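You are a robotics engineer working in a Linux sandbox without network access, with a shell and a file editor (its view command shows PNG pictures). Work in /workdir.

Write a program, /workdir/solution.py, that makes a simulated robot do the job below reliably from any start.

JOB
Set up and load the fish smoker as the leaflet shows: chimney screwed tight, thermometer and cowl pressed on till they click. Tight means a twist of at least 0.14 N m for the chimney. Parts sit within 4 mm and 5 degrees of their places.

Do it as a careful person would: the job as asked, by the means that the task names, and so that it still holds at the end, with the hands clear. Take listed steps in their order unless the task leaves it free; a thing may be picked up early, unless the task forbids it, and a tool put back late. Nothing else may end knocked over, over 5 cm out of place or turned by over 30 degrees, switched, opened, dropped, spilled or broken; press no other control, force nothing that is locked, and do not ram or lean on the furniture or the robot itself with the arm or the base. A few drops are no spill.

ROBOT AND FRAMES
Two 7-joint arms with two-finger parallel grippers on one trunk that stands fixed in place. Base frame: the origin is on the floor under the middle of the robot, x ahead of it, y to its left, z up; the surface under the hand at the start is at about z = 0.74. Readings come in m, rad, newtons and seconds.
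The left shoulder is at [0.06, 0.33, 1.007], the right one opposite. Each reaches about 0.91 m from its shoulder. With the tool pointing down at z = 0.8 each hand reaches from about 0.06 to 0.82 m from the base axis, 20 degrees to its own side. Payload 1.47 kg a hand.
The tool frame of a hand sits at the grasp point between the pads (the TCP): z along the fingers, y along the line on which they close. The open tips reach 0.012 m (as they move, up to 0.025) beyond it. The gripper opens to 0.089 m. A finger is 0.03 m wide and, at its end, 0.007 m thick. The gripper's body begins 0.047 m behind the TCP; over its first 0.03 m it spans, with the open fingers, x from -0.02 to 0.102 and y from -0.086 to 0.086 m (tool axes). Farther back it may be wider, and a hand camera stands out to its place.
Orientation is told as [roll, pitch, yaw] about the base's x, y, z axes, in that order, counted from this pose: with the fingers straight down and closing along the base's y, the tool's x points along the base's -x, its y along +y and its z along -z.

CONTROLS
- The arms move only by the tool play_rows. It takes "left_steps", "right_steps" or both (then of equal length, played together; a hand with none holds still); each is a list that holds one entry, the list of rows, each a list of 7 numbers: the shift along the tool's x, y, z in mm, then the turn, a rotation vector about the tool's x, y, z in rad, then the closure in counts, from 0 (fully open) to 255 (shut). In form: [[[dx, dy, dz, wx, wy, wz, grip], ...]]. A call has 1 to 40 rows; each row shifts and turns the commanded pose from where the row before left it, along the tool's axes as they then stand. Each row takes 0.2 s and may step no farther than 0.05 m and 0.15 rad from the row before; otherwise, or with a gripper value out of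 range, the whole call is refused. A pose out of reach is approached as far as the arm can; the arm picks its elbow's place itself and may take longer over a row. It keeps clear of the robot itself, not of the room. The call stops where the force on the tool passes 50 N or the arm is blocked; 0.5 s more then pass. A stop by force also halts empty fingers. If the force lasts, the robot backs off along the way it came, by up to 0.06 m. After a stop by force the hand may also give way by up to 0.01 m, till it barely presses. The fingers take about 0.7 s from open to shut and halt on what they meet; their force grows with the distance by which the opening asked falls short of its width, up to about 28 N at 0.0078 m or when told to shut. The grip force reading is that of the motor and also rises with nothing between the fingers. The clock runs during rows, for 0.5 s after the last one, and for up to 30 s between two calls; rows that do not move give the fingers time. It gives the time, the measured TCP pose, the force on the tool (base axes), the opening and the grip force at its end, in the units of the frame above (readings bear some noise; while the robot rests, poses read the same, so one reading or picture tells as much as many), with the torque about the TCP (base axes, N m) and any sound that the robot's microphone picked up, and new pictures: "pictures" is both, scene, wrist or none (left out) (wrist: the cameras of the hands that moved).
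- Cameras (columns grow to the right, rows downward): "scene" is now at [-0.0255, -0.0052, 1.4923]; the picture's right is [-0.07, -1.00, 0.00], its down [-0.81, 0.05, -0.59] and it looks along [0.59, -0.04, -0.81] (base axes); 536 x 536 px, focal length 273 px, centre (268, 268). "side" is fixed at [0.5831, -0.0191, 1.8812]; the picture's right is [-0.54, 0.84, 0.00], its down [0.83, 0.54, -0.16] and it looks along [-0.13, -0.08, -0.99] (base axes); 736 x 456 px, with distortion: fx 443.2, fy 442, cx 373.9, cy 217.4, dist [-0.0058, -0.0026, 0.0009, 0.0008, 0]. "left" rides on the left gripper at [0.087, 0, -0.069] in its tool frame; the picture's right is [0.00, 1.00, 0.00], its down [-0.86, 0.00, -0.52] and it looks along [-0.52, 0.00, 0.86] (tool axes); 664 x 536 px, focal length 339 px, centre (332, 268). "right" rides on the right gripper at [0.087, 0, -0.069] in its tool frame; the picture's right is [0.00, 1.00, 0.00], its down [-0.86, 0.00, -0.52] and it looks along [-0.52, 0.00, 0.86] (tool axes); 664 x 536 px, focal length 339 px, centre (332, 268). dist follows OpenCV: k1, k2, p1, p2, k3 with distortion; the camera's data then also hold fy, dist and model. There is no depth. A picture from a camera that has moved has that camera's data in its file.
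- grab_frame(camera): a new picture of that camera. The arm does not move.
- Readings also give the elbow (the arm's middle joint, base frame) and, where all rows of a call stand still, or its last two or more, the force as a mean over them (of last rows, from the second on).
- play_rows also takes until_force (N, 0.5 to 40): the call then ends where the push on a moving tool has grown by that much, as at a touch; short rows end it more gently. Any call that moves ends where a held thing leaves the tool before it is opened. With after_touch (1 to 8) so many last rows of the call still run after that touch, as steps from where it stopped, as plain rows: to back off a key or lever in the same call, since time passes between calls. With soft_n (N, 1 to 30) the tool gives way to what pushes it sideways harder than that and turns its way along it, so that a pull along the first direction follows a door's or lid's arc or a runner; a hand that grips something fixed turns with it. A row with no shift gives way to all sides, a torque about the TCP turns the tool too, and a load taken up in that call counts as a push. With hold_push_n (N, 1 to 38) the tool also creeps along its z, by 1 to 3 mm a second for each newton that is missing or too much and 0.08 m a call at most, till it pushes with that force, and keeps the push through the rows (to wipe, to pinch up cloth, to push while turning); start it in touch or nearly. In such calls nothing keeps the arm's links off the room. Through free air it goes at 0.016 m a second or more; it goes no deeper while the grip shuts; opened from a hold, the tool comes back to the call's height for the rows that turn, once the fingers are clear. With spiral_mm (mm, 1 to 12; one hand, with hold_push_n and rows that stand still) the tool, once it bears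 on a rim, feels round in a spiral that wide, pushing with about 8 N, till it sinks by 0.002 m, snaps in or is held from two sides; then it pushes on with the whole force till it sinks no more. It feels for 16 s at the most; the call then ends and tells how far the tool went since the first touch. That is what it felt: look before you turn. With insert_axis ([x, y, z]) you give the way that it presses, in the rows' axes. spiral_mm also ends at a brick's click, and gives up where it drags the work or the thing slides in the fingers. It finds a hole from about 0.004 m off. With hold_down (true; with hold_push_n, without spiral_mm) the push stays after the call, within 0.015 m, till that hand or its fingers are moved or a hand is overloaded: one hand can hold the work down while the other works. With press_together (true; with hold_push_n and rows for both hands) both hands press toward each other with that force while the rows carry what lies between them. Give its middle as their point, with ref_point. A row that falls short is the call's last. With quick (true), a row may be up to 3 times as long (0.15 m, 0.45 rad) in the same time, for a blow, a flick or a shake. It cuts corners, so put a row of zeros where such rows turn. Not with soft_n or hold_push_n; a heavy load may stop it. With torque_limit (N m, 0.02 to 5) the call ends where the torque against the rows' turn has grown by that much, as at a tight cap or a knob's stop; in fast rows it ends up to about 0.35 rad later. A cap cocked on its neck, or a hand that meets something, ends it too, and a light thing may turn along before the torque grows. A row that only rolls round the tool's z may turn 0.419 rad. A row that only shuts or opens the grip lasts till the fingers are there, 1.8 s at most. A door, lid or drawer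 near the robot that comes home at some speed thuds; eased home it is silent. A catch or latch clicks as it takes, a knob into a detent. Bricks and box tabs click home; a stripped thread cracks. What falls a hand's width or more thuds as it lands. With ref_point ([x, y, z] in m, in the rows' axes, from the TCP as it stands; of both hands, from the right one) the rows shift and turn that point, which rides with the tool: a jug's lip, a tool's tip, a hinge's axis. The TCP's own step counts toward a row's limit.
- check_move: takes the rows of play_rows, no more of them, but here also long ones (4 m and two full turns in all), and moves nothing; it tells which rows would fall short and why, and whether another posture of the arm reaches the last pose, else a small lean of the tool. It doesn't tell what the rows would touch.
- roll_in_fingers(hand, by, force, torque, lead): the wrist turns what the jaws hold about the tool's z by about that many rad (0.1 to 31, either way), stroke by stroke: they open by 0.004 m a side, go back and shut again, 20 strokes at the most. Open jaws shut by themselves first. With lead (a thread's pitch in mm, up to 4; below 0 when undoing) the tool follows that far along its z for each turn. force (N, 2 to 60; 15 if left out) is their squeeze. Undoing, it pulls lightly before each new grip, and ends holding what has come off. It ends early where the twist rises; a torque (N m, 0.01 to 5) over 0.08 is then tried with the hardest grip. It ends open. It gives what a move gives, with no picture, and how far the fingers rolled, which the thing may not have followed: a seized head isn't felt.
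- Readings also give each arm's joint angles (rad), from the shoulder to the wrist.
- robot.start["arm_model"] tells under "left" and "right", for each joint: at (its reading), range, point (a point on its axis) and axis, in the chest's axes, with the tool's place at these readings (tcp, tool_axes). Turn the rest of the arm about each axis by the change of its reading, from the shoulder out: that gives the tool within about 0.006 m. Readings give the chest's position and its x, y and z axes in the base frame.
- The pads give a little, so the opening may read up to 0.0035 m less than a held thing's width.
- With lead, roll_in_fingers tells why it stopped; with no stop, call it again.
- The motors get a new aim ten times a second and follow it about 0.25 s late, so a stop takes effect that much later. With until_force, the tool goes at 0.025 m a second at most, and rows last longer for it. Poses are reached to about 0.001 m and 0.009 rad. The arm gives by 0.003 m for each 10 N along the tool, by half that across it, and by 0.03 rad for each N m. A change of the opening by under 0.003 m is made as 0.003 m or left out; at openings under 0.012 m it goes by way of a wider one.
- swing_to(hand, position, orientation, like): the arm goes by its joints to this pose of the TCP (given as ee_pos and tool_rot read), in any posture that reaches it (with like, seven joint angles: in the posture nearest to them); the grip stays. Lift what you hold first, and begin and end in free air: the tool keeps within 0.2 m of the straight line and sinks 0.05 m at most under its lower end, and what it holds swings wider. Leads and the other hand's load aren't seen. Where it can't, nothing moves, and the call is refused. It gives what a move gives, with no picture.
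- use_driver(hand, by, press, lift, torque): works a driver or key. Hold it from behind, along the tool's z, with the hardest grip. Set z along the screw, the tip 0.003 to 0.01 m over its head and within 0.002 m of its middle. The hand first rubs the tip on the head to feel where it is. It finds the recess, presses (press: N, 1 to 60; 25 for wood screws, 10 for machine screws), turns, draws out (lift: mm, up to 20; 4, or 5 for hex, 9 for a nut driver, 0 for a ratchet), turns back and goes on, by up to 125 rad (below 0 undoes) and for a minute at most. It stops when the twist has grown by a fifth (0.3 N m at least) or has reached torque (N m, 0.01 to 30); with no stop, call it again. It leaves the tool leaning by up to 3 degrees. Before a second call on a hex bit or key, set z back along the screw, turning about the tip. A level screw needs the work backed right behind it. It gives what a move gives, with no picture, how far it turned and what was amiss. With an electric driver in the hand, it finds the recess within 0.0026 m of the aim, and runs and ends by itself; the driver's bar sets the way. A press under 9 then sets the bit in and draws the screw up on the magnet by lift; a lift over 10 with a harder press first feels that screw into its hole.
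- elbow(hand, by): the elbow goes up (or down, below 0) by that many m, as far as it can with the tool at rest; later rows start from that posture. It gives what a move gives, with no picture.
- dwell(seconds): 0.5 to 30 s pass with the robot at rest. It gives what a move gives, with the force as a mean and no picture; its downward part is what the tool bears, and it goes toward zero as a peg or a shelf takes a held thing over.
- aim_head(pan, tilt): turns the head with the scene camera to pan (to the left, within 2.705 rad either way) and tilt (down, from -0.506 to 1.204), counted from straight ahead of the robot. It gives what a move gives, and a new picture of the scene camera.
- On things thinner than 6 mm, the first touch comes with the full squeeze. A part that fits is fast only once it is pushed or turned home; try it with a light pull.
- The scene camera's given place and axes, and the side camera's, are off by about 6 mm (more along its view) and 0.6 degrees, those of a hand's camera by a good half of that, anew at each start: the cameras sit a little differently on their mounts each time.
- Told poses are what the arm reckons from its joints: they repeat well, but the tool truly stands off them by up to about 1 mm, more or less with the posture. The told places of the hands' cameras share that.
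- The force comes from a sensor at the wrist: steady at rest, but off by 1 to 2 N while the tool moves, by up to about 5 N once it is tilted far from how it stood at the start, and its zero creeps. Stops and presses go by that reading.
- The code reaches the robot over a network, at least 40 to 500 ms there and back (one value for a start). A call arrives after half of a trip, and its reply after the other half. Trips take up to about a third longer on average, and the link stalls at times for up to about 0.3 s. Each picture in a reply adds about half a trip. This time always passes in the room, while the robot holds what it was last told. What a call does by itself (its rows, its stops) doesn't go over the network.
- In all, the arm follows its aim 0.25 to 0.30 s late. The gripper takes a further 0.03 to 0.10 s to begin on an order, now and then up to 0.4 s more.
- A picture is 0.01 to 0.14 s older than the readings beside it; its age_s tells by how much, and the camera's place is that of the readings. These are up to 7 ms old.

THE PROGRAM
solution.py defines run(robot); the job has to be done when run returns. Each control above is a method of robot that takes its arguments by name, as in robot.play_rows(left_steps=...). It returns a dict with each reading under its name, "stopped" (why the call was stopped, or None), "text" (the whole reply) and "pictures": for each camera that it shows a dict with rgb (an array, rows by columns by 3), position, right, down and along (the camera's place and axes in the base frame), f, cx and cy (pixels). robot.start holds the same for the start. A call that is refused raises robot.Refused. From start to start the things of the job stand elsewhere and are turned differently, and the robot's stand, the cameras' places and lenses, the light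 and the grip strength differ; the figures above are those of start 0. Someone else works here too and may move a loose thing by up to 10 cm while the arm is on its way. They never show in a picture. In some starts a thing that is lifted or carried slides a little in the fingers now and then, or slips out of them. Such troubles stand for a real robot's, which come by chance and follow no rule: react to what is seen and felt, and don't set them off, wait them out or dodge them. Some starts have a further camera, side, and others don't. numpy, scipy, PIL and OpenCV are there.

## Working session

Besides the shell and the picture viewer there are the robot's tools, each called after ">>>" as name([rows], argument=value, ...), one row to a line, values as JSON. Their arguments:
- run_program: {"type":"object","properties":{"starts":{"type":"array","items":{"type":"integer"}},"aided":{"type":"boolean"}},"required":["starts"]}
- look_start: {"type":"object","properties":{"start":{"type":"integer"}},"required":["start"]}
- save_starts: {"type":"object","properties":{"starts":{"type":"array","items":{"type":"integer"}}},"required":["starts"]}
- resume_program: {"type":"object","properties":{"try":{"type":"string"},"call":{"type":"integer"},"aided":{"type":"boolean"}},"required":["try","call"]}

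Start 0 reads:
time: 0.0
left_ee_pos: [0.4184, 0.1969, 1.0555]
left_tool_rot: [0.0, 0.002, 0.0]
left_force: [0.0, 0.0, 0.0]
left_wrist_torque: [0.0, 0.0, 0.0]
left_opening: 0.0888
left_grasp_force: 0.0
left_joint angles: [0.668, -0.342, -0.265, 2.117, -0.089, 1.358, -2.704]
left_elbow: [0.029, 0.372, 1.2998]
right_ee_pos: [0.4298, -0.1716, 1.0634]
right_tool_rot: [0.0, -0.002, 0.0]
right_force: [0.0, 0.0, 0.0]
right_wrist_torque: [0.0, 0.0, 0.0]
right_opening: 0.0888
right_grasp_force: 0.1
right_joint angles: [1.468, -0.445, -0.86, 2.023, -0.337, 1.428, -2.433]
right_elbow: [0.09, -0.4289, 1.2861]
chest position: [-0.0, -0.0, 1.007]
chest axes: [[1.0, -0.0002, 0.0], [0.0002, 1.0, 0.0], [0.0, 0.0, 1.0]]
head pan, tilt: [-0.068, 0.941]
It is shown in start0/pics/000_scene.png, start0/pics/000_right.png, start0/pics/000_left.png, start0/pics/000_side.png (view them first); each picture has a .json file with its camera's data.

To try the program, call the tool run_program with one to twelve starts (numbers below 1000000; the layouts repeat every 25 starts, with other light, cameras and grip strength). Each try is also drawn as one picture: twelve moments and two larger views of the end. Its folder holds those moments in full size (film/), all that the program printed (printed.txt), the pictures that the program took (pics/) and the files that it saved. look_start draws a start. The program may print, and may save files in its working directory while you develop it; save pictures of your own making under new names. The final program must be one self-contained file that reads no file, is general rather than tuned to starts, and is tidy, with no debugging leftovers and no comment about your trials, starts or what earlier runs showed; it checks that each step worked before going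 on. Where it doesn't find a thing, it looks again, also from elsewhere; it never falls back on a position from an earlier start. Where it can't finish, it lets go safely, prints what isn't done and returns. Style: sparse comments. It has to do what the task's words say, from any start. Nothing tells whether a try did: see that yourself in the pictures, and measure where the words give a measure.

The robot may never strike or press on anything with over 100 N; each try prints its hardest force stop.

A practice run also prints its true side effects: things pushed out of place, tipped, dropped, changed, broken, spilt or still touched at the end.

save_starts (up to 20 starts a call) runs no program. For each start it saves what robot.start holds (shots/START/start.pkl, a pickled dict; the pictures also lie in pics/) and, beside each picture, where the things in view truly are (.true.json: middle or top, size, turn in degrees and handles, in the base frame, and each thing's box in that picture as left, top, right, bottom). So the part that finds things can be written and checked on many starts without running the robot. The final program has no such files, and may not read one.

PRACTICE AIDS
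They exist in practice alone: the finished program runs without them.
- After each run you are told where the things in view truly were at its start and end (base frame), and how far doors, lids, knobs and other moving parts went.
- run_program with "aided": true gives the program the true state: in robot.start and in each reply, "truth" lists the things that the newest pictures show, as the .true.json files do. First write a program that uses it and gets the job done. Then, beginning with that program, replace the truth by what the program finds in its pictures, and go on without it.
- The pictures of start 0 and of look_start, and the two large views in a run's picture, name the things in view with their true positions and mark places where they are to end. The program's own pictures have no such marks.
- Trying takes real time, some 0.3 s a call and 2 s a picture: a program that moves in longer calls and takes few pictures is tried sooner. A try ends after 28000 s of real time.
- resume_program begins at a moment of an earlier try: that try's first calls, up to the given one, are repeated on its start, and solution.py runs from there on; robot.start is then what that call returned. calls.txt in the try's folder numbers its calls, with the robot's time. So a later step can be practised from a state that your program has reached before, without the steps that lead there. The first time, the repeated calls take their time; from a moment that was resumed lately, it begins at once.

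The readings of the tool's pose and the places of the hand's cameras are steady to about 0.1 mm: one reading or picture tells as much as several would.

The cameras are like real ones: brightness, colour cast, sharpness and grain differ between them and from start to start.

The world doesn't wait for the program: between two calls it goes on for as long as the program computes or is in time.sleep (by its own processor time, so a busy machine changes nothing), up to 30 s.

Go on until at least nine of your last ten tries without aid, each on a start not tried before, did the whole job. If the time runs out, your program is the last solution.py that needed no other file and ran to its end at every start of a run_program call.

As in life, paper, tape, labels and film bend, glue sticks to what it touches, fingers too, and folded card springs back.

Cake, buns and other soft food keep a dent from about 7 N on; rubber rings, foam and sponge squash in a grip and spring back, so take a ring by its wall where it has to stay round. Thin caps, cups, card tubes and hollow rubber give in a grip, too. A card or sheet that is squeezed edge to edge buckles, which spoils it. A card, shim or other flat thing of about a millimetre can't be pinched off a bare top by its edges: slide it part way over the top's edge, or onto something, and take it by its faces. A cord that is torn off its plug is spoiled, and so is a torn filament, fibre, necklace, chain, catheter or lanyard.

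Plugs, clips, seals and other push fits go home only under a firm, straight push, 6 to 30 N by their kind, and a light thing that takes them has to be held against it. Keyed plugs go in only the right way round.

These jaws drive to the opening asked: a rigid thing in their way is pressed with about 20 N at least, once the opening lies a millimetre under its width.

```bash
cd /workdir; ls -laR . | head -50; nproc; free -g; python3 -c "import cv2, numpy, scipy, sys; print(cv2.__version__, numpy.__version__, scipy.__version__, sys.version)"; for f in start0/pics/*.json; do echo $f; cat $f; echo; done
```

```text
.:
total 16
drwxr-xr-x  4 agent agent 4096 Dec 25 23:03 .
drwxr-xr-x 22 root  root  4096 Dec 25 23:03 ..
drwxr-xr-x  2 agent agent 4096 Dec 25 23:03 pics
drwxr-xr-x  3 agent agent 4096 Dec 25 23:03 start0

./pics:
total 8
drwxr-xr-x 2 agent agent 4096 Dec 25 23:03 .
drwxr-xr-x 4 agent agent 4096 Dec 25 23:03 ..

./start0:
total 12
drwxr-xr-x 3 agent agent 4096 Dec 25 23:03 .
drwxr-xr-x 4 agent agent 4096 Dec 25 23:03 ..
drwxr-xr-x 2 agent agent 4096 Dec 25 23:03 pics

./start0/pics:
total 1908
drwxr-xr-x 2 agent agent   4096 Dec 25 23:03 .
drwxr-xr-x 3 agent agent   4096 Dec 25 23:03 ..
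-rw-r--r-- 1 agent agent    197 Jan  1  1970 000_left.json
-rw-r--r-- 1 agent agent 442022 Jan  1  1970 000_left.png
-rw-r--r-- 1 agent agent    196 Jan  1  1970 000_right.json
-rw-r--r-- 1 agent agent 564127 Jan  1  1970 000_right.png
-rw-r--r-- 1 agent agent    200 Jan  1  1970 000_scene.json
-rw-r--r-- 1 agent agent 435373 Jan  1  1970 000_scene.png
-rw-r--r-- 1 agent agent    278 Jan  1  1970 000_side.json
-rw-r--r-- 1 agent agent 479856 Jan  1  1970 000_side.png
2
               total        used        free      shared  buff/cache   available
Mem:               3           0           3           0           0           3
Swap:              0           0           0
4.12.0 2.3.5 1.16.1 3.13.15 (main, Aug  5 2026, 12:25:43) [GCC 15.3.0]
start0/pics/000_left.json
{"position": [0.3328, 0.1972, 1.1263], "right": [0.0005, 1.0, -0.0005], "down": [0.8559, -0.0002, 0.5172], "along": [0.5172, -0.0007, -0.8559], "f": 339.3, "cx": 332.0, "cy": 268.0, "age_s": 0.116}
start0/pics/000_right.json
{"position": [0.3427, -0.1712, 1.1328], "right": [0.0013, 1.0, -0.001], "down": [0.8545, -0.0005, 0.5195], "along": [0.5195, -0.0016, -0.8545], "f": 339.3, "cx": 332.0, "cy": 268.0, "age_s": 0.11}
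start0/pics/000_scene.json
{"position": [-0.0255, -0.0052, 1.4923], "right": [-0.068, -0.9977, 0.0], "down": [-0.8058, 0.0549, -0.5896], "along": [0.5882, -0.0401, -0.8077], "f": 272.6, "cx": 268.0, "cy": 268.0, "age_s": 0.101}
start0/pics/000_side.json
{"position": [0.5831, -0.0191, 1.8812], "right": [-0.5424, 0.8402, 0.0], "down": [0.8299, 0.5357, -0.1557], "along": [-0.1308, -0.0845, -0.9878], "f": 443.2, "cx": 373.9, "cy": 217.4, "fy": 442.0, "dist": [-0.0058, -0.0026, 0.0009, 0.0008, 0], "model": "radial", "age_s": 0.115}
```

View /workdir/start0/pics/000_scene.png

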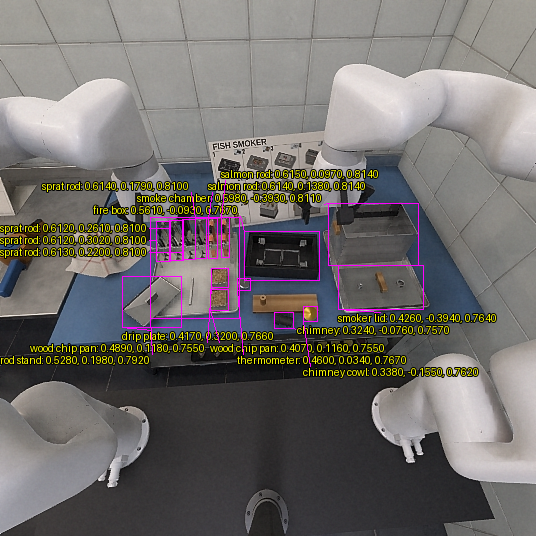

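View /workdir/start0/pics/000_right.png

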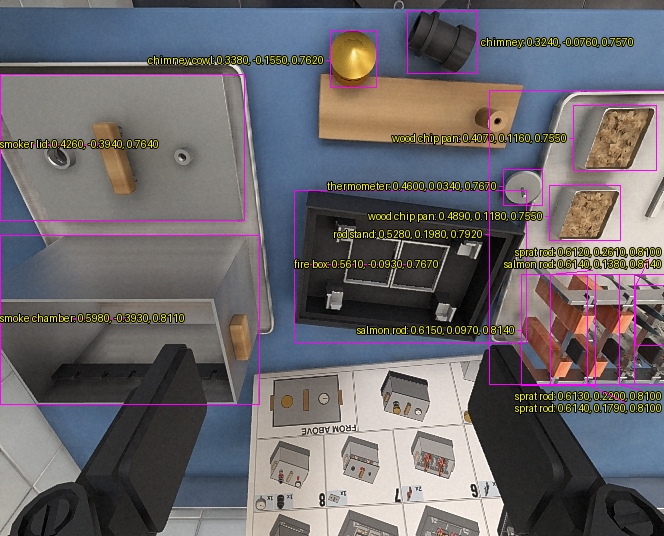

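View /workdir/start0/pics/000_left.png

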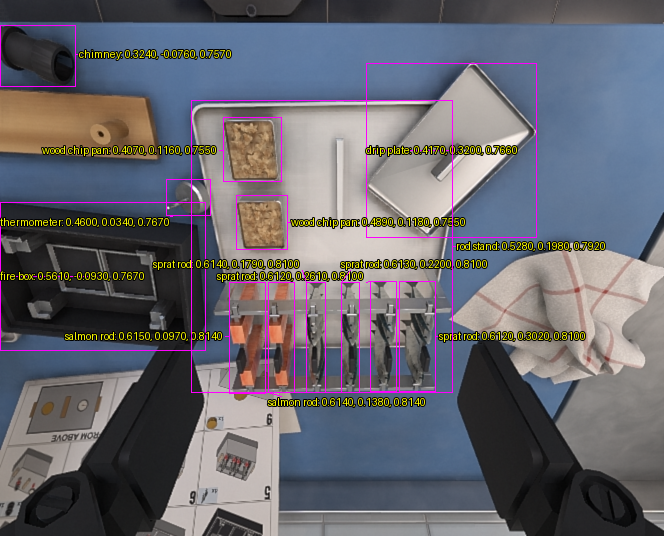

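View /workdir/start0/pics/000_side.png

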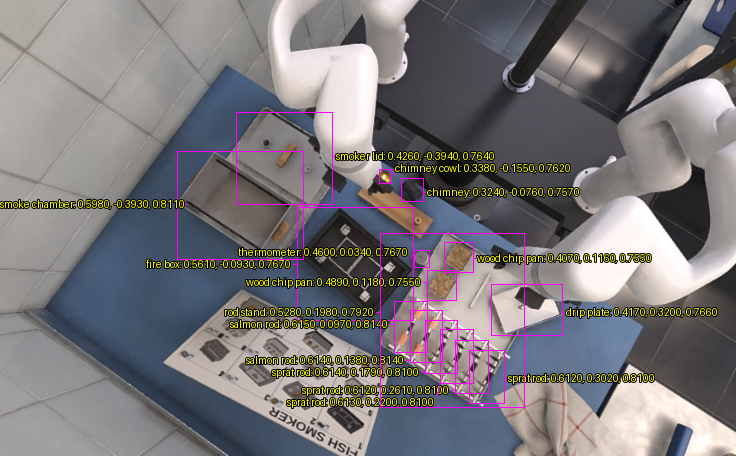

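>>> save_starts(starts=[0,1,2,3,4,5,6,7,8,9,10,11,12,13,14,15,16,17,18,19])

```text
shots/0: start.pkl, pics/000_scene.true.json, pics/000_right.true.json, pics/000_left.true.json, pics/000_side.true.json
shots/1: start.pkl, pics/000_scene.true.json, pics/000_right.true.json, pics/000_left.true.json, pics/000_side.true.json
shots/2: start.pkl, pics/000_scene.true.json, pics/000_right.true.json, pics/000_left.true.json, pics/000_side.true.json
shots/3: start.pkl, pics/000_scene.true.json, pics/000_right.true.json, pics/000_left.true.json, pics/000_side.true.json
shots/4: start.pkl, pics/000_scene.true.json, pics/000_right.true.json, pics/000_left.true.json, pics/000_side.true.json
shots/5: start.pkl, pics/000_scene.true.json, pics/000_right.true.json, pics/000_left.true.json, pics/000_side.true.json
shots/6: start.pkl, pics/000_scene.true.json, pics/000_right.true.json, pics/000_left.true.json, pics/000_side.true.json
shots/7: start.pkl, pics/000_scene.true.json, pics/000_right.true.json, pics/000_left.true.json, pics/000_side.true.json
shots/8: start.pkl, pics/000_scene.true.json, pics/000_right.true.json, pics/000_left.true.json, pics/000_side.true.json
shots/9: start.pkl, pics/000_scene.true.json, pics/000_right.true.json, pics/000_left.true.json, pics/000_side.true.json
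shots/10: start.pkl, pics/000_scene.true.json, pics/000_right.true.json, pics/000_left.true.json, pics/000_side.true.json
shots/11: start.pkl, pics/000_scene.true.json, pics/000_right.true.json, pics/000_left.true.json, pics/000_side.true.json
shots/12: start.pkl, pics/000_scene.true.json, pics/000_right.true.json, pics/000_left.true.json, pics/000_side.true.json
shots/13: start.pkl, pics/000_scene.true.json, pics/000_right.true.json, pics/000_left.true.json, pics/000_side.true.json
shots/14: start.pkl, pics/000_scene.true.json, pics/000_right.true.json, pics/000_left.true.json, pics/000_side.true.json
shots/15: start.pkl, pics/000_scene.true.json, pics/000_right.true.json, pics/000_left.true.json, pics/000_side.true.json
shots/16: start.pkl, pics/000_scene.true.json, pics/000_right.true.json, pics/000_left.true.json, pics/000_side.true.json
shots/17: start.pkl, pics/000_scene.true.json, pics/000_right.true.json, pics/000_left.true.json, pics/000_side.true.json
shots/18: start.pkl, pics/000_scene.true.json, pics/000_right.true.json, pics/000_left.true.json, pics/000_side.true.json
shots/19: start.pkl, pics/000_scene.true.json, pics/000_right.true.json, pics/000_left.true.json, pics/000_side.true.json
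```

```bash
cd /workdir; ls shots | head -30; ls -R shots/0; cat shots/0/pics/*scene*.true.json
```

```text
0
1
10
11
12
13
14
15
16
17
18
19
2
3
4
5
6
7
8
9
shots/0:
pics
start.pkl

shots/0/pics:
000_left.json
000_left.png
000_left.true.json
000_right.json
000_right.png
000_right.true.json
000_scene.json
000_scene.png
000_scene.true.json
000_side.json
000_side.png
000_side.true.json
{"time_s": 0.0, "things": [{"name": "fire box", "centre": [0.561, -0.093, 0.767], "size": [0.238, 0.158, 0.055], "yaw": -97.0, "tilt": 0, "foot_top_z": [0.74, 0.795], "box": [244, 231, 319, 280]}, {"name": "drip plate", "centre": [0.417, 0.32, 0.766], "size": [0.15, 0.1, 0.026], "yaw": 142.0, "tilt": 0, "foot_top_z": [0.753, 0.779], "box": [122, 276, 181, 327]}, {"name": "smoke chamber", "centre": [0.598, -0.393, 0.811], "size": [0.256, 0.146, 0.135], "yaw": -90.0, "tilt": 0, "foot_top_z": [0.744, 0.879], "box": [328, 203, 418, 265]}, {"name": "wood chip pan", "centre": [0.407, 0.116, 0.755], "size": [0.05, 0.06, 0.023], "yaw": -89.0, "tilt": 0, "foot_top_z": [0.744, 0.767], "box": [210, 289, 228, 310]}, {"name": "wood chip pan", "centre": [0.489, 0.118, 0.755], "size": [0.05, 0.06, 0.023], "yaw": -89.0, "tilt": 0, "foot_top_z": [0.744, 0.767], "box": [211, 268, 228, 287]}, {"name": "sprat rod", "centre": [0.612, 0.302, 0.81], "size": [0.02, 0.134, 0.105], "yaw": -89.0, "tilt": 0, "foot_top_z": [0.758, 0.863], "box": [156, 221, 170, 261]}, {"name": "salmon rod", "centre": [0.614, 0.138, 0.814], "size": [0.016, 0.134, 0.098], "yaw": -89.0, "tilt": 0, "foot_top_z": [0.765, 0.863], "box": [208, 218, 217, 258]}, {"name": "sprat rod", "centre": [0.612, 0.261, 0.81], "size": [0.02, 0.134, 0.105], "yaw": -89.0, "tilt": 0, "foot_top_z": [0.758, 0.863], "box": [169, 220, 183, 260]}, {"name": "sprat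 rod", "centre": [0.613, 0.22, 0.81], "size": [0.02, 0.134, 0.105], "yaw": -89.0, "tilt": 0, "foot_top_z": [0.758, 0.863], "box": [182, 219, 195, 259]}, {"name": "salmon rod", "centre": [0.615, 0.097, 0.814], "size": [0.016, 0.134, 0.098], "yaw": -89.0, "tilt": 0, "foot_top_z": [0.765, 0.863], "box": [221, 217, 229, 257]}, {"name": "sprat rod", "centre": [0.614, 0.179, 0.81], "size": [0.02, 0.134, 0.105], "yaw": -89.0, "tilt": 0, "foot_top_z": [0.758, 0.863], "box": [195, 218, 206, 258]}, {"name": "smoker lid", "centre": [0.426, -0.394, 0.764], "size": [0.23, 0.15, 0.04], "yaw": -90.0, "tilt": 0, "foot_top_z": [0.744, 0.784], "box": [338, 265, 423, 309]}, {"name": "thermometer", "centre": [0.46, 0.034, 0.767], "size": [0.038, 0.038, 0.044], "yaw": 42.0, "tilt": 157, "foot_top_z": [0.737, 0.798], "box": [237, 278, 250, 290]}, {"name": "chimney", "centre": [0.324, -0.076, 0.757], "size": [0.036, 0.034, 0.052], "yaw": -18.0, "tilt": 89, "foot_top_z": [0.734, 0.78], "box": [274, 312, 293, 328]}, {"name": "chimney cowl", "centre": [0.338, -0.155, 0.762], "size": [0.042, 0.042, 0.029], "yaw": -176.0, "tilt": 27, "foot_top_z": [0.738, 0.785], "box": [303, 306, 317, 321]}, {"name": "rod stand", "centre": [0.528, 0.198, 0.792], "size": [0.28, 0.33, 0.104], "yaw": -89.0, "tilt": 0, "foot_top_z": [0.74, 0.844], "box": [150, 217, 239, 318]}]}
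```

>>> save_starts(starts=[20,21,22,23,24,25,26,27])

```text
shots/20: start.pkl, pics/000_scene.true.json, pics/000_right.true.json, pics/000_left.true.json, pics/000_side.true.json
shots/21: start.pkl, pics/000_scene.true.json, pics/000_right.true.json, pics/000_left.true.json, pics/000_side.true.json
shots/22: start.pkl, pics/000_scene.true.json, pics/000_right.true.json, pics/000_left.true.json, pics/000_side.true.json
shots/23: start.pkl, pics/000_scene.true.json, pics/000_right.true.json, pics/000_left.true.json, pics/000_side.true.json
shots/24: start.pkl, pics/000_scene.true.json, pics/000_right.true.json, pics/000_left.true.json, pics/000_side.true.json
shots/25: start.pkl, pics/000_scene.true.json, pics/000_right.true.json, pics/000_left.true.json, pics/000_side.true.json
shots/26: start.pkl, pics/000_scene.true.json, pics/000_right.true.json, pics/000_left.true.json, pics/000_side.true.json
shots/27: start.pkl, pics/000_scene.true.json, pics/000_right.true.json, pics/000_left.true.json, pics/000_side.true.json
```

```bash
cd /workdir; cat > show.py <<'E'
import pickle, json, sys
import numpy as np
d=pickle.load(open('shots/0/start.pkl','rb'))
for k,v in d.items():
    if k=='pictures':
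        for c,p in v.items(): print(c,{a:(b.shape if hasattr(b,'shape') and a=='rgb' else b) for a,b in p.items()})
    else: print(k,':',v)
E
python3 show.py
python3 - <<'E'
import json,glob
for s in range(28):
    T={}
    print('---',s)
    seen=set()
    for f in sorted(glob.glob(f'/workdir/shots/{s}/pics/*.true.json')):
        d=json.load(open(f))
        for t in d['things']:
            k=(t['name'],tuple(t['centre']))
            if k in seen: continue
            seen.add(k)
            if s<6: print(t['name'],t['centre'],t['size'],t['yaw'],t['tilt'],t['foot_top_z'],{a:b for a,b in t.items() if a not in('name','centre','size','yaw','tilt','foot_top_z','box')})
E
```

```text
stopped : None
text : time: 0.0
left_ee_pos: [0.4184, 0.1969, 1.0555]
left_tool_rot: [0.0, 0.002, 0.0]
left_force: [0.0, 0.0, 0.0]
left_wrist_torque: [0.0, 0.0, 0.0]
left_opening: 0.0888
left_grasp_force: 0.0
left_joint angles: [0.668, -0.342, -0.265, 2.117, -0.089, 1.358, -2.704]
left_elbow: [0.029, 0.372, 1.2998]
right_ee_pos: [0.4298, -0.1716, 1.0634]
right_tool_rot: [0.0, -0.002, 0.0]
right_force: [0.0, 0.0, 0.0]
right_wrist_torque: [0.0, 0.0, 0.0]
right_opening: 0.0888
right_grasp_force: 0.1
right_joint angles: [1.468, -0.445, -0.86, 2.023, -0.337, 1.428, -2.433]
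right_elbow: [0.09, -0.4289, 1.2861]
chest position: [-0.0, -0.0, 1.007]
chest axes: [[1.0, -0.0002, 0.0], [0.0002, 1.0, 0.0], [0.0, 0.0, 1.0]]
head pan, tilt: [-0.068, 0.941]
time : 0.0
left_ee_pos : [0.4184, 0.1969, 1.0555]
left_tool_rot : [0.0, 0.002, 0.0]
left_force : [0.0, 0.0, 0.0]
left_wrist_torque : [0.0, 0.0, 0.0]
left_opening : 0.0888
left_grasp_force : 0.0
left_joint angles : [0.668, -0.342, -0.265, 2.117, -0.089, 1.358, -2.704]
left_elbow : [0.029, 0.372, 1.2998]
right_ee_pos : [0.4298, -0.1716, 1.0634]
right_tool_rot : [0.0, -0.002, 0.0]
right_force : [0.0, 0.0, 0.0]
right_wrist_torque : [0.0, 0.0, 0.0]
right_opening : 0.0888
right_grasp_force : 0.1
right_joint angles : [1.468, -0.445, -0.86, 2.023, -0.337, 1.428, -2.433]
right_elbow : [0.09, -0.4289, 1.2861]
chest position : [-0.0, -0.0, 1.007]
chest axes : [[1.0, -0.0002, 0.0], [0.0002, 1.0, 0.0], [0.0, 0.0, 1.0]]
head pan, tilt : [-0.068, 0.941]
scene {'position': array([-0.0255, -0.0052,  1.4923]), 'right': array([-0.068 , -0.9977,  0.    ]), 'down': array([-0.8058,  0.0549, -0.5896]), 'along': array([ 0.5882, -0.0401, -0.8077]), 'f': 272.6, 'cx': 268.0, 'cy': 268.0, 'age_s': 0.101, 'rgb': (536, 536, 3)}
right {'position': array([ 0.3427, -0.1712,  1.1328]), 'right': array([ 0.0013,  1.    , -0.001 ]), 'down': array([ 8.545e-01, -5.000e-04,  5.195e-01]), 'along': array([ 0.5195, -0.0016, -0.8545]), 'f': 339.3, 'cx': 332.0, 'cy': 268.0, 'age_s': 0.11, 'rgb': (536, 664, 3)}
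left {'position': array([0.3328, 0.1972, 1.1263]), 'right': array([ 5.e-04,  1.e+00, -5.e-04]), 'down': array([ 8.559e-01, -2.000e-04,  5.172e-01]), 'along': array([ 5.172e-01, -7.000e-04, -8.559e-01]), 'f': 339.3, 'cx': 332.0, 'cy': 268.0, 'age_s': 0.116, 'rgb': (536, 664, 3)}
side {'position': array([ 0.5831, -0.0191,  1.8812]), 'right': array([-0.5424,  0.8402,  0.    ]), 'down': array([ 0.8299,  0.5357, -0.1557]), 'along': array([-0.1308, -0.0845, -0.9878]), 'f': 443.2, 'cx': 373.9, 'cy': 217.4, 'fy': 442.0, 'dist': array([-0.0058, -0.0026,  0.0009,  0.0008,  0.    ]), 'model': 'radial', 'age_s': 0.115, 'rgb': (456, 736, 3)}
arm_model : {'left': {'at': [0.66916, -0.34121, -0.26494, 2.11639, -0.08936, 1.35734, -2.70334], 'range': [[-3.05433, 3.05433], [-2.02458, 2.05949], [-3.05433, 3.05433], [-0.05236, 3.15905], [-3.05433, 3.05433], [-1.65806, 3.10669], [-3.05433, 3.05433]], 'point': [[0.06, 0.33, 0.0], [0.06, 0.33, 0.0], [-0.0169, 0.3908, 0.2761], [0.0291, 0.372, 0.2931], [0.3499, 0.2293, 0.2956], [0.3499, 0.2293, 0.2956], [0.4186, 0.1971, 0.1985]], 'axis': [[0.0, 0.0, -1.0], [0.6204, 0.7843, 0.0], [0.2625, -0.2076, -0.9423], [0.4053, 0.91, -0.0876], [-0.8848, 0.4146, 0.2128], [0.4242, 0.9056, -0.0005], [0.0011, 0.0, 1.0]], 'slides': [False, False, False, False, False, False, False], 'tcp': [0.4185, 0.1971, 0.0487], 'tool_axes': [[-1.0, -0.0002, 0.0011], [-0.0002, 1.0, 0.0], [-0.0011, 0.0, -1.0]]}, 'right': {'at': [1.468, -0.44523, -0.86045, 2.02301, -0.3372, 1.42785, -2.43264], 'range': [[-3.05433, 3.05433], [-2.02458, 2.05949], [-3.05433, 3.05433], [-0.05236, 3.15905], [-3.05433, 3.05433], [-1.65806, 3.10669], [-3.05433, 3.05433]], 'point': [[0.06, -0.33, 0.0], [0.06, -0.33, 0.0], [0.0471, -0.4555, 0.2644], [0.0898, -0.4289, 0.2792], [0.3718, -0.221, 0.303], [0.3718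, -0.221, 0.303], [0.4297, -0.1716, 0.2061]], 'axis': [[0.0, 0.0, 1.0], [-0.9947, 0.1025, 0.0], [-0.0442, -0.4284, 0.9025], [-0.5786, 0.7475, 0.3265], [0.7519, 0.6439, -0.1418], [-0.6506, 0.7594, -0.001], [0.0011, -0.0004, -1.0]], 'slides': [False, False, False, False, False, False, False], 'tcp': [0.4298, -0.1716, 0.0563], 'tool_axes': [[-1.0, 0.0007, -0.0011], [0.0007, 1.0, -0.0004], [0.0011, -0.0004, -1.0]]}}
--- 0
fire box [0.561, -0.093, 0.767] [0.238, 0.158, 0.055] -97.0 0 [0.74, 0.795] {}
drip plate [0.417, 0.32, 0.766] [0.15, 0.1, 0.026] 142.0 0 [0.753, 0.779] {}
smoke chamber [0.598, -0.393, 0.811] [0.256, 0.146, 0.135] -90.0 0 [0.744, 0.879] {}
wood chip pan [0.407, 0.116, 0.755] [0.05, 0.06, 0.023] -89.0 0 [0.744, 0.767] {}
wood chip pan [0.489, 0.118, 0.755] [0.05, 0.06, 0.023] -89.0 0 [0.744, 0.767] {}
sprat rod [0.612, 0.302, 0.81] [0.02, 0.134, 0.105] -89.0 0 [0.758, 0.863] {}
salmon rod [0.614, 0.138, 0.814] [0.016, 0.134, 0.098] -89.0 0 [0.765, 0.863] {}
sprat rod [0.612, 0.261, 0.81] [0.02, 0.134, 0.105] -89.0 0 [0.758, 0.863] {}
sprat rod [0.613, 0.22, 0.81] [0.02, 0.134, 0.105] -89.0 0 [0.758, 0.863] {}
salmon rod [0.615, 0.097, 0.814] [0.016, 0.134, 0.098] -89.0 0 [0.765, 0.863] {}
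sprat rod [0.614, 0.179, 0.81] [0.02, 0.134, 0.105] -89.0 0 [0.758, 0.863] {}
smoker lid [0.426, -0.394, 0.764] [0.23, 0.15, 0.04] -90.0 0 [0.744, 0.784] {}
thermometer [0.46, 0.034, 0.767] [0.038, 0.038, 0.044] 42.0 157 [0.737, 0.798] {}
chimney [0.324, -0.076, 0.757] [0.036, 0.034, 0.052] -18.0 89 [0.734, 0.78] {}
chimney cowl [0.338, -0.155, 0.762] [0.042, 0.042, 0.029] -176.0 27 [0.738, 0.785] {}
rod stand [0.528, 0.198, 0.792] [0.28, 0.33, 0.104] -89.0 0 [0.74, 0.844] {}
--- 1
fire box [0.656, -0.205, 0.767] [0.238, 0.158, 0.055] 10.0 0 [0.74, 0.795] {}
drip plate [0.523, 0.17, 0.764] [0.15, 0.1, 0.026] -94.0 0 [0.751, 0.777] {}
smoke chamber [0.686, -0.482, 0.811] [0.256, 0.146, 0.135] -87.0 0 [0.744, 0.879] {}
wood chip pan [0.472, 0.038, 0.755] [0.05, 0.06, 0.023] -94.0 0 [0.744, 0.767] {}
wood chip pan [0.553, 0.033, 0.755] [0.05, 0.06, 0.023] -94.0 0 [0.744, 0.767] {}
sprat rod [0.691, 0.206, 0.81] [0.02, 0.134, 0.105] -94.0 0 [0.758, 0.863] {}
salmon rod [0.679, 0.043, 0.814] [0.016, 0.134, 0.098] -94.0 0 [0.765, 0.863] {}
sprat rod [0.688, 0.165, 0.81] [0.02, 0.134, 0.105] -94.0 0 [0.758, 0.863] {}
sprat rod [0.685, 0.125, 0.81] [0.02, 0.134, 0.105] -94.0 0 [0.758, 0.863] {}
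salmon rod [0.677, 0.002, 0.814] [0.016, 0.134, 0.098] -94.0 0 [0.765, 0.863] {}
sprat rod [0.682, 0.084, 0.81] [0.02, 0.134, 0.105] -94.0 0 [0.758, 0.863] {}
smoker lid [0.515, -0.492, 0.764] [0.23, 0.15, 0.04] -87.0 0 [0.744, 0.784] {}
thermometer [0.428, -0.04, 0.752] [0.038, 0.038, 0.044] 89.0 61 [0.718, 0.786] {}
chimney [0.431, -0.184, 0.763] [0.036, 0.034, 0.052] -122.0 115 [0.737, 0.789] {}
chimney cowl [0.474, -0.265, 0.766] [0.042, 0.042, 0.029] -88.0 0 [0.752, 0.781] {}
fittings holder [0.472, -0.197, 0.763] [0.2, 0.06, 0.046] -88.0 0 [0.74, 0.786] {}
--- 2
fire box [0.605, -0.196, 0.767] [0.238, 0.158, 0.055] -96.0 0 [0.74, 0.795] {}
drip plate [0.471, 0.18, 0.765] [0.15, 0.1, 0.026] -105.0 1 [0.751, 0.779] {}
smoke chamber [0.65, -0.477, 0.811] [0.256, 0.146, 0.135] -89.0 0 [0.744, 0.879] {}
wood chip pan [0.446, 0.018, 0.755] [0.05, 0.06, 0.023] -87.0 0 [0.744, 0.767] {}
wood chip pan [0.531, 0.039, 0.755] [0.05, 0.06, 0.023] 97.0 0 [0.744, 0.767] {}
sprat rod [0.642, 0.212, 0.81] [0.02, 0.134, 0.105] -87.0 0 [0.758, 0.863] {}
salmon rod [0.651, 0.049, 0.814] [0.016, 0.134, 0.098] -87.0 0 [0.765, 0.863] {}
sprat rod [0.644, 0.171, 0.81] [0.02, 0.134, 0.105] -87.0 0 [0.758, 0.863] {}
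sprat rod [0.647, 0.131, 0.81] [0.02, 0.134, 0.105] -87.0 0 [0.758, 0.863] {}
salmon rod [0.654, 0.008, 0.814] [0.016, 0.134, 0.098] -87.0 0 [0.765, 0.863] {}
sprat rod [0.649, 0.09, 0.81] [0.02, 0.134, 0.105] -87.0 0 [0.758, 0.863] {}
smoker lid [0.478, -0.48, 0.764] [0.23, 0.15, 0.04] -89.0 0 [0.744, 0.784] {}
thermometer [0.517, -0.075, 0.762] [0.038, 0.038, 0.044] -173.0 180 [0.74, 0.784] {}
chimney [0.472, -0.18, 0.763] [0.036, 0.034, 0.052] 112.0 115 [0.735, 0.792] {}
chimney cowl [0.41, -0.285, 0.761] [0.042, 0.042, 0.029] -20.0 24 [0.737, 0.785] {}
fittings holder [0.435, -0.178, 0.763] [0.2, 0.06, 0.046] -87.0 0 [0.74, 0.786] {}
--- 3
fire box [0.639, -0.196, 0.767] [0.238, 0.158, 0.055] -92.0 0 [0.74, 0.795] {}
drip plate [0.496, 0.237, 0.766] [0.15, 0.1, 0.026] 180.0 0 [0.753, 0.779] {}
smoke chamber [0.683, -0.496, 0.811] [0.256, 0.146, 0.135] -86.0 0 [0.744, 0.879] {}
wood chip pan [0.485, 0.017, 0.755] [0.05, 0.06, 0.023] -89.0 0 [0.744, 0.767] {}
wood chip pan [0.567, 0.018, 0.755] [0.05, 0.06, 0.023] -89.0 0 [0.744, 0.767] {}
sprat rod [0.69, 0.202, 0.81] [0.02, 0.134, 0.105] -89.0 0 [0.758, 0.863] {}
salmon rod [0.692, 0.038, 0.814] [0.016, 0.134, 0.098] -89.0 0 [0.765, 0.863] {}
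sprat rod [0.69, 0.161, 0.81] [0.02, 0.134, 0.105] -89.0 0 [0.758, 0.863] {}
sprat rod [0.691, 0.12, 0.81] [0.02, 0.134, 0.105] -89.0 0 [0.758, 0.863] {}
salmon rod [0.692, -0.003, 0.814] [0.016, 0.134, 0.098] -89.0 0 [0.765, 0.863] {}
sprat rod [0.691, 0.079, 0.81] [0.02, 0.134, 0.105] -89.0 0 [0.758, 0.863] {}
smoker lid [0.511, -0.507, 0.764] [0.23, 0.15, 0.04] -86.0 0 [0.744, 0.784] {}
thermometer [0.476, -0.122, 0.778] [0.038, 0.038, 0.044] -90.0 0 [0.756, 0.8] {}
chimney [0.494, -0.197, 0.769] [0.036, 0.034, 0.052] 115.0 89 [0.752, 0.786] {}
chimney cowl [0.485, -0.305, 0.761] [0.042, 0.042, 0.029] 82.0 25 [0.738, 0.784] {}
fittings holder [0.476, -0.19, 0.763] [0.2, 0.06, 0.046] -90.0 0 [0.74, 0.786] {}
--- 4
fire box [0.61, -0.04, 0.767] [0.238, 0.158, 0.055] 81.0 0 [0.74, 0.795] {}
drip plate [0.491, 0.364, 0.766] [0.15, 0.1, 0.026] 167.0 0 [0.753, 0.779] {}
smoke chamber [0.646, -0.356, 0.811] [0.256, 0.146, 0.135] -93.0 0 [0.744, 0.879] {}
wood chip pan [0.456, 0.17, 0.755] [0.05, 0.06, 0.023] -88.0 0 [0.744, 0.767] {}
wood chip pan [0.542, 0.192, 0.755] [0.05, 0.06, 0.023] 52.0 0 [0.744, 0.767] {}
sprat rod [0.656, 0.36, 0.81] [0.02, 0.134, 0.105] -88.0 0 [0.758, 0.863] {}
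salmon rod [0.662, 0.196, 0.814] [0.016, 0.134, 0.098] -88.0 0 [0.765, 0.863] {}
sprat rod [0.658, 0.319, 0.81] [0.02, 0.134, 0.105] -88.0 0 [0.758, 0.863] {}
sprat rod [0.659, 0.278, 0.81] [0.02, 0.134, 0.105] -88.0 0 [0.758, 0.863] {}
salmon rod [0.663, 0.155, 0.814] [0.016, 0.134, 0.098] -88.0 0 [0.765, 0.863] {}
sprat rod [0.66, 0.237, 0.81] [0.02, 0.134, 0.105] -88.0 0 [0.758, 0.863] {}
smoker lid [0.474, -0.347, 0.764] [0.23, 0.15, 0.04] -93.0 0 [0.744, 0.784] {}
thermometer [0.393, 0.039, 0.762] [0.038, 0.038, 0.044] 93.0 0 [0.74, 0.784] {}
chimney [0.397, -0.053, 0.763] [0.036, 0.034, 0.052] -37.0 115 [0.737, 0.789] {}
chimney cowl [0.467, -0.158, 0.761] [0.042, 0.042, 0.029] -132.0 25 [0.736, 0.787] {}
rod stand [0.575, 0.254, 0.792] [0.28, 0.33, 0.104] -88.0 0 [0.74, 0.844] {}
--- 5
fire box [0.623, -0.04, 0.767] [0.238, 0.158, 0.055] -90.0 0 [0.74, 0.795] {}
drip plate [0.546, 0.342, 0.765] [0.15, 0.1, 0.026] 54.0 1 [0.751, 0.78] {}
smoke chamber [0.714, -0.369, 0.811] [0.256, 0.146, 0.135] -91.0 0 [0.744, 0.879] {}
wood chip pan [0.503, 0.193, 0.755] [0.05, 0.06, 0.023] -91.0 0 [0.744, 0.767] {}
wood chip pan [0.585, 0.191, 0.755] [0.05, 0.06, 0.023] -91.0 0 [0.744, 0.767] {}
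sprat rod [0.714, 0.371, 0.81] [0.02, 0.134, 0.105] -91.0 0 [0.758, 0.863] {}
salmon rod [0.71, 0.207, 0.814] [0.016, 0.134, 0.098] -91.0 0 [0.765, 0.863] {}
sprat rod [0.713, 0.33, 0.81] [0.02, 0.134, 0.105] -91.0 0 [0.758, 0.863] {}
sprat rod [0.712, 0.289, 0.81] [0.02, 0.134, 0.105] -91.0 0 [0.758, 0.863] {}
salmon rod [0.709, 0.166, 0.814] [0.016, 0.134, 0.098] -91.0 0 [0.765, 0.863] {}
sprat rod [0.711, 0.248, 0.81] [0.02, 0.134, 0.105] -91.0 0 [0.758, 0.863] {}
smoker lid [0.542, -0.366, 0.764] [0.23, 0.15, 0.04] -91.0 0 [0.744, 0.784] {}
thermometer [0.496, 0.076, 0.757] [0.038, 0.038, 0.044] 175.0 42 [0.726, 0.788] {}
chimney [0.416, -0.01, 0.757] [0.036, 0.034, 0.052] -14.0 89 [0.734, 0.78] {}
chimney cowl [0.497, -0.108, 0.766] [0.042, 0.042, 0.029] -32.0 0 [0.752, 0.781] {}
fittings holder [0.474, -0.031, 0.763] [0.2, 0.06, 0.046] -91.0 0 [0.74, 0.786] {}
--- 6
--- 7
--- 8
--- 9
--- 10
--- 11
--- 12
--- 13
--- 14
--- 15
--- 16
--- 17
--- 18
--- 19
--- 20
--- 21
--- 22
--- 23
--- 24
--- 25
--- 26
--- 27
```

```bash
cd /workdir; python3 - <<'E'
import json,glob
for s in range(28):
    print('---',s)
    seen=set()
    nr=0
    for f in sorted(glob.glob(f'/workdir/shots/{s}/pics/*.true.json')):
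        d=json.load(open(f))
        for t in d['things']:
            k=(t['name'],tuple(t['centre']))
            if k in seen: continue
            seen.add(k)
            if 'rod' in t['name'] and 'stand' not in t['name']:
                nr+=1
                if nr>1: continue
            if s>=6: print(' ',t['name'][:12],t['centre'],t['yaw'],t['tilt'],end=';')
    print(nr)
E
python3 - <<'E'
from PIL import Image
import glob
for cam,(w,h) in (('scene',(536,536)),):
  for k in range(2):
    W=Image.new('RGB',(4*400,3*300))
    for i in range(12):
        s=k*12+i
        im=Image.open(f'/workdir/shots/{s}/pics/000_{cam}.png').crop((68,90,468,390))
        W.paste(im,((i%4)*400,(i//4)*300))
    W.save(f'/workdir/pics/m{k}.png')
E
```

```text
--- 0
6
--- 1
6
--- 2
6
--- 3
6
--- 4
6
--- 5
6
--- 6
  fire box [0.564, -0.114, 0.767] 180.0 0;  drip plate [0.4, 0.213, 0.765] 30.0 1;  smoke chambe [0.603, -0.46, 0.811] -90.0 0;  wood chip pa [0.383, 0.08, 0.755] -88.0 0;  wood chip pa [0.465, 0.083, 0.755] -88.0 0;  sprat rod [0.583, 0.27, 0.81] -88.0 0;  smoker lid [0.431, -0.462, 0.764] -90.0 0;  thermometer [0.353, -0.003, 0.767] 39.0 157;  chimney [0.337, -0.138, 0.769] -72.0 89;  chimney cowl [0.352, -0.208, 0.766] -88.0 0;  fittings hol [0.35, -0.14, 0.763] -88.0 0;6
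--- 7
  fire box [0.681, -0.132, 0.767] -88.0 0;  drip plate [0.508, 0.263, 0.766] 4.0 0;  smoke chambe [0.757, -0.469, 0.811] -97.0 0;  wood chip pa [0.515, 0.076, 0.755] -88.0 0;  wood chip pa [0.607, 0.068, 0.755] 104.0 0;  sprat rod [0.717, 0.264, 0.81] -88.0 0;  smoker lid [0.586, -0.448, 0.764] -97.0 0;  thermometer [0.52, -0.081, 0.778] -149.0 3;  chimney [0.539, -0.142, 0.778] -82.0 0;  chimney cowl [0.523, -0.206, 0.766] 94.0 0;  fittings hol [0.539, -0.142, 0.763] -82.0 0;6
--- 8
  fire box [0.631, -0.087, 0.767] -83.0 0;  drip plate [0.515, 0.346, 0.766] -79.0 0;  smoke chambe [0.707, -0.369, 0.811] -89.0 0;  wood chip pa [0.513, 0.165, 0.755] 166.0 0;  wood chip pa [0.588, 0.168, 0.755] -174.0 0;  sprat rod [0.72, 0.318, 0.81] -89.0 0;  smoker lid [0.535, -0.372, 0.764] -89.0 0;  thermometer [0.439, 0.009, 0.762] -20.0 0;  chimney [0.449, -0.105, 0.769] -157.0 89;  chimney cowl [0.482, -0.186, 0.766] -164.0 0;  rod stand [0.637, 0.214, 0.792] -89.0 0;6
--- 9
  fire box [0.596, -0.083, 0.767] -85.0 0;  drip plate [0.484, 0.273, 0.764] -94.0 0;  smoke chambe [0.67, -0.396, 0.811] -89.0 0;  wood chip pa [0.433, 0.141, 0.755] -94.0 0;  wood chip pa [0.515, 0.113, 0.755] 62.0 0;  sprat rod [0.652, 0.308, 0.81] -94.0 0;  smoker lid [0.499, -0.399, 0.764] -89.0 0;  thermometer [0.432, 0.047, 0.762] -30.0 180;  chimney [0.444, -0.11, 0.769] -10.0 89;  chimney cowl [0.429, -0.199, 0.766] 5.0 0;  fittings hol [0.42, -0.102, 0.763] -84.0 0;6
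--- 10
  fire box [0.527, -0.091, 0.767] -101.0 0;  drip plate [0.433, 0.294, 0.765] -105.0 1;  smoke chambe [0.621, -0.407, 0.811] -90.0 0;  wood chip pa [0.397, 0.123, 0.755] -90.0 0;  wood chip pa [0.489, 0.142, 0.755] 90.0 0;  sprat rod [0.604, 0.306, 0.81] -90.0 0;  smoker lid [0.449, -0.406, 0.764] -90.0 0;  thermometer [0.376, -0.022, 0.778] -90.0 0;  chimney [0.376, -0.09, 0.778] -90.0 0;  chimney cowl [0.337, -0.193, 0.761] -143.0 22;  fittings hol [0.376, -0.09, 0.763] -90.0 0;6
--- 11
  fire box [0.547, -0.136, 0.767] -96.0 0;  drip plate [0.409, 0.203, 0.765] -6.0 1;  smoke chambe [0.604, -0.462, 0.811] -92.0 0;  wood chip pa [0.399, 0.069, 0.755] 5.0 0;  wood chip pa [0.477, 0.09, 0.755] -92.0 0;  sprat rod [0.608, 0.268, 0.81] -92.0 0;  smoker lid [0.432, -0.458, 0.764] -92.0 0;  thermometer [0.388, -0.036, 0.762] 14.0 0;  chimney [0.375, -0.148, 0.778] -80.0 0;  chimney cowl [0.345, -0.228, 0.762] -179.0 28;  fittings hol [0.375, -0.148, 0.763] -80.0 0;6
--- 12
  fire box [0.558, -0.089, 0.767] 176.0 0;  drip plate [0.395, 0.223, 0.765] 6.0 1;  smoke chambe [0.576, -0.438, 0.811] -92.0 0;  wood chip pa [0.41, 0.101, 0.755] 2.0 0;  wood chip pa [0.48, 0.074, 0.755] -89.0 0;  sprat rod [0.602, 0.258, 0.81] -89.0 0;  smoker lid [0.404, -0.432, 0.764] -92.0 0;  thermometer [0.349, -0.035, 0.757] -58.0 41;  chimney [0.39, -0.161, 0.769] -54.0 89;  chimney cowl [0.378, -0.223, 0.766] -3.0 0;  rod stand [0.519, 0.155, 0.792] -89.0 0;6
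--- 13
  fire box [0.623, -0.04, 0.767] -90.0 0;  drip plate [0.466, 0.329, 0.766] 86.0 0;  smoke chambe [0.7, -0.349, 0.811] -81.0 0;  wood chip pa [0.483, 0.165, 0.755] -89.0 0;  wood chip pa [0.565, 0.167, 0.755] -89.0 0;  sprat rod [0.686, 0.352, 0.81] -89.0 0;  smoker lid [0.53, -0.378, 0.764] -81.0 0;  thermometer [0.476, 0.087, 0.759] -94.0 92;  chimney [0.482, -0.048, 0.769] 6.0 89;  chimney cowl [0.471, -0.124, 0.766] 7.0 0;  fittings hol [0.462, -0.054, 0.763] -93.0 0;6
--- 14
  fire box [0.647, -0.143, 0.767] -91.0 0;  drip plate [0.496, 0.199, 0.766] 104.0 1;  smoke chambe [0.692, -0.461, 0.811] -97.0 0;  wood chip pa [0.488, 0.06, 0.755] -91.0 0;  wood chip pa [0.569, 0.059, 0.755] -91.0 0;  sprat rod [0.696, 0.24, 0.81] -91.0 0;  smoker lid [0.522, -0.439, 0.764] -97.0 0;  thermometer [0.544, -0.105, 0.762] 40.0 180;  chimney [0.442, -0.139, 0.769] 122.0 89;  chimney cowl [0.475, -0.254, 0.761] 91.0 24;  fittings hol [0.46, -0.14, 0.763] -93.0 0;6
--- 15
  fire box [0.633, -0.136, 0.767] -86.0 0;  drip plate [0.524, 0.295, 0.765] -74.0 8;  smoke chambe [0.716, -0.433, 0.811] -91.0 0;  wood chip pa [0.507, 0.066, 0.755] -89.0 0;  wood chip pa [0.589, 0.067, 0.755] -89.0 0;  sprat rod [0.712, 0.251, 0.81] -89.0 0;  smoker lid [0.544, -0.43, 0.764] -91.0 0;  thermometer [0.476, -0.072, 0.778] -90.0 0;  chimney [0.476, -0.14, 0.778] -90.0 0;  chimney cowl [0.451, -0.253, 0.761] -45.0 23;  fittings hol [0.476, -0.14, 0.763] -90.0 0;6
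--- 16
  fire box [0.637, -0.193, 0.767] -89.0 0;  drip plate [0.526, 0.162, 0.765] -90.0 1;  smoke chambe [0.687, -0.479, 0.811] -84.0 0;  wood chip pa [0.466, 0.023, 0.755] -93.0 0;  wood chip pa [0.548, 0.018, 0.755] -93.0 0;  sprat rod [0.684, 0.193, 0.81] -93.0 0;  smoker lid [0.516, -0.497, 0.764] -84.0 0;  thermometer [0.433, -0.102, 0.762] 66.0 0;  chimney [0.501, -0.146, 0.769] 165.0 89;  chimney cowl [0.509, -0.297, 0.761] 82.0 23;  fittings hol [0.476, -0.19, 0.763] -90.0 0;6
--- 17
  fire box [0.655, -0.154, 0.767] -91.0 0;  drip plate [0.498, 0.218, 0.765] 133.0 1;  smoke chambe [0.71, -0.456, 0.811] -91.0 0;  wood chip pa [0.491, 0.068, 0.755] -89.0 0;  wood chip pa [0.573, 0.07, 0.755] -89.0 0;  sprat rod [0.693, 0.256, 0.81] -89.0 0;  smoker lid [0.538, -0.452, 0.764] -91.0 0;  thermometer [0.413, -0.09, 0.762] 100.0 180;  chimney [0.502, -0.134, 0.778] -92.0 0;  chimney cowl [0.474, -0.21, 0.766] 75.0 0;  fittings hol [0.502, -0.134, 0.763] -92.0 0;6
--- 18
  fire box [0.689, -0.184, 0.767] -93.0 0;  drip plate [0.526, 0.152, 0.765] 2.0 1;  smoke chambe [0.731, -0.515, 0.811] -91.0 0;  wood chip pa [0.517, 0.032, 0.755] -88.0 0;  wood chip pa [0.599, 0.034, 0.755] -88.0 0;  sprat rod [0.719, 0.219, 0.81] -88.0 0;  smoker lid [0.559, -0.512, 0.764] -91.0 0;  thermometer [0.504, -0.045, 0.769] 173.0 143;  chimney [0.464, -0.164, 0.757] -40.0 89;  chimney cowl [0.531, -0.302, 0.762] -22.0 28;  fittings hol [0.532, -0.189, 0.763] -91.0 0;6
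--- 19
  fire box [0.662, -0.138, 0.767] 24.0 0;  drip plate [0.534, 0.241, 0.765] 96.0 1;  smoke chambe [0.711, -0.464, 0.811] -91.0 0;  wood chip pa [0.48, 0.074, 0.755] -89.0 0;  wood chip pa [0.562, 0.075, 0.755] -89.0 0;  sprat rod [0.685, 0.259, 0.81] -89.0 0;  smoker lid [0.539, -0.461, 0.764] -91.0 0;  thermometer [0.466, -0.1, 0.778] -91.0 0;  chimney [0.438, -0.162, 0.769] 1.0 89;  chimney cowl [0.447, -0.247, 0.766] -122.0 0;  fittings hol [0.465, -0.168, 0.763] -91.0 0;6
--- 20
  fire box [0.622, -0.096, 0.767] 84.0 0;  drip plate [0.513, 0.295, 0.765] -65.0 1;  smoke chambe [0.683, -0.426, 0.811] -92.0 0;  wood chip pa [0.48, 0.118, 0.755] -90.0 0;  wood chip pa [0.562, 0.118, 0.755] -90.0 0;  sprat rod [0.687, 0.3, 0.81] -90.0 0;  smoker lid [0.511, -0.419, 0.764] -92.0 0;  thermometer [0.481, -0.029, 0.778] -91.0 0;  chimney [0.443, -0.101, 0.763] -82.0 115;  chimney cowl [0.48, -0.165, 0.766] -91.0 0;  fittings hol [0.48, -0.097, 0.763] -91.0 0;6
--- 21
  fire box [0.564, -0.157, 0.767] 179.0 0;  drip plate [0.43, 0.28, 0.766] 37.0 0;  smoke chambe [0.604, -0.435, 0.811] -90.0 0;  wood chip pa [0.395, 0.068, 0.755] -93.0 0;  wood chip pa [0.47, 0.058, 0.755] -172.0 0;  sprat rod [0.611, 0.241, 0.81] -93.0 0;  smoker lid [0.432, -0.435, 0.764] -90.0 0;  thermometer [0.44, -0.014, 0.752] -47.0 61;  chimney [0.379, -0.123, 0.769] 86.0 89;  chimney cowl [0.356, -0.19, 0.766] -95.0 0;  fittings hol [0.362, -0.123, 0.763] -95.0 0;6
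--- 22
  fire box [0.609, -0.042, 0.767] -83.0 0;  drip plate [0.477, 0.301, 0.763] -13.0 6;  smoke chambe [0.666, -0.333, 0.811] -93.0 0;  wood chip pa [0.431, 0.186, 0.755] -94.0 0;  wood chip pa [0.512, 0.18, 0.755] -94.0 0;  sprat rod [0.65, 0.353, 0.81] -94.0 0;  smoker lid [0.495, -0.325, 0.764] -93.0 0;  thermometer [0.491, 0.008, 0.762] -154.0 180;  chimney [0.379, -0.03, 0.763] -74.0 115;  chimney cowl [0.414, -0.109, 0.766] -81.0 0;  fittings hol [0.418, -0.037, 0.763] -103.0 0;6
--- 23
  fire box [0.5, -0.091, 0.767] -95.0 0;  drip plate [0.349, 0.225, 0.765] 21.0 1;  smoke chambe [0.536, -0.416, 0.811] -95.0 0;  wood chip pa [0.336, 0.116, 0.755] -86.0 0;  wood chip pa [0.418, 0.121, 0.755] -86.0 0;  sprat rod [0.53, 0.312, 0.81] -86.0 0;  smoker lid [0.365, -0.401, 0.764] -95.0 0;  thermometer [0.395, 0.04, 0.762] -45.0 180;  chimney [0.286, 0.006, 0.764] 78.0 71;  chimney cowl [0.303, -0.162, 0.766] -100.0 0;  rod stand [0.452, 0.204, 0.792] -86.0 0;6
--- 24
  fire box [0.585, -0.027, 0.767] -91.0 0;  drip plate [0.469, 0.349, 0.766] -146.0 2;  smoke chambe [0.641, -0.338, 0.811] -89.0 0;  wood chip pa [0.449, 0.152, 0.755] 7.0 0;  wood chip pa [0.523, 0.177, 0.755] -90.0 0;  sprat rod [0.647, 0.36, 0.81] -90.0 0;  smoker lid [0.469, -0.342, 0.764] -89.0 0;  thermometer [0.472, 0.104, 0.752] 129.0 61;  chimney [0.418, -0.046, 0.778] -99.0 0;  chimney cowl [0.432, -0.115, 0.766] -81.0 0;  fittings hol [0.418, -0.046, 0.763] -99.0 0;6
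--- 25
  fire box [0.561, -0.093, 0.767] -97.0 0;  drip plate [0.417, 0.32, 0.766] 142.0 0;  smoke chambe [0.598, -0.393, 0.811] -90.0 0;  wood chip pa [0.407, 0.116, 0.755] -89.0 0;  wood chip pa [0.489, 0.118, 0.755] -89.0 0;  sprat rod [0.612, 0.302, 0.81] -89.0 0;  smoker lid [0.426, -0.394, 0.764] -90.0 0;  thermometer [0.46, 0.034, 0.767] 42.0 157;  chimney [0.324, -0.076, 0.757] -18.0 89;  chimney cowl [0.338, -0.155, 0.762] -176.0 27;  fittings hol [0.384, -0.087, 0.763] -93.0 0;6
--- 26
  fire box [0.656, -0.205, 0.767] 10.0 0;  drip plate [0.523, 0.17, 0.764] -94.0 0;  smoke chambe [0.686, -0.482, 0.811] -87.0 0;  wood chip pa [0.472, 0.038, 0.755] -94.0 0;  wood chip pa [0.553, 0.033, 0.755] -94.0 0;  sprat rod [0.691, 0.206, 0.81] -94.0 0;  smoker lid [0.515, -0.492, 0.764] -87.0 0;  thermometer [0.428, -0.04, 0.752] 89.0 61;  chimney [0.431, -0.184, 0.763] -122.0 115;  chimney cowl [0.474, -0.265, 0.766] -88.0 0;  fittings hol [0.472, -0.197, 0.763] -88.0 0;6
--- 27
  fire box [0.605, -0.196, 0.767] -96.0 0;  drip plate [0.471, 0.18, 0.765] -105.0 1;  smoke chambe [0.65, -0.477, 0.811] -89.0 0;  wood chip pa [0.446, 0.018, 0.755] -87.0 0;  wood chip pa [0.531, 0.039, 0.755] 97.0 0;  sprat rod [0.642, 0.212, 0.81] -87.0 0;  smoker lid [0.478, -0.48, 0.764] -89.0 0;  thermometer [0.517, -0.075, 0.762] -173.0 180;  chimney [0.472, -0.18, 0.763] 112.0 115;  chimney cowl [0.41, -0.285, 0.761] -20.0 24;  rod stand [0.563, 0.105, 0.792] -87.0 0;6
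```

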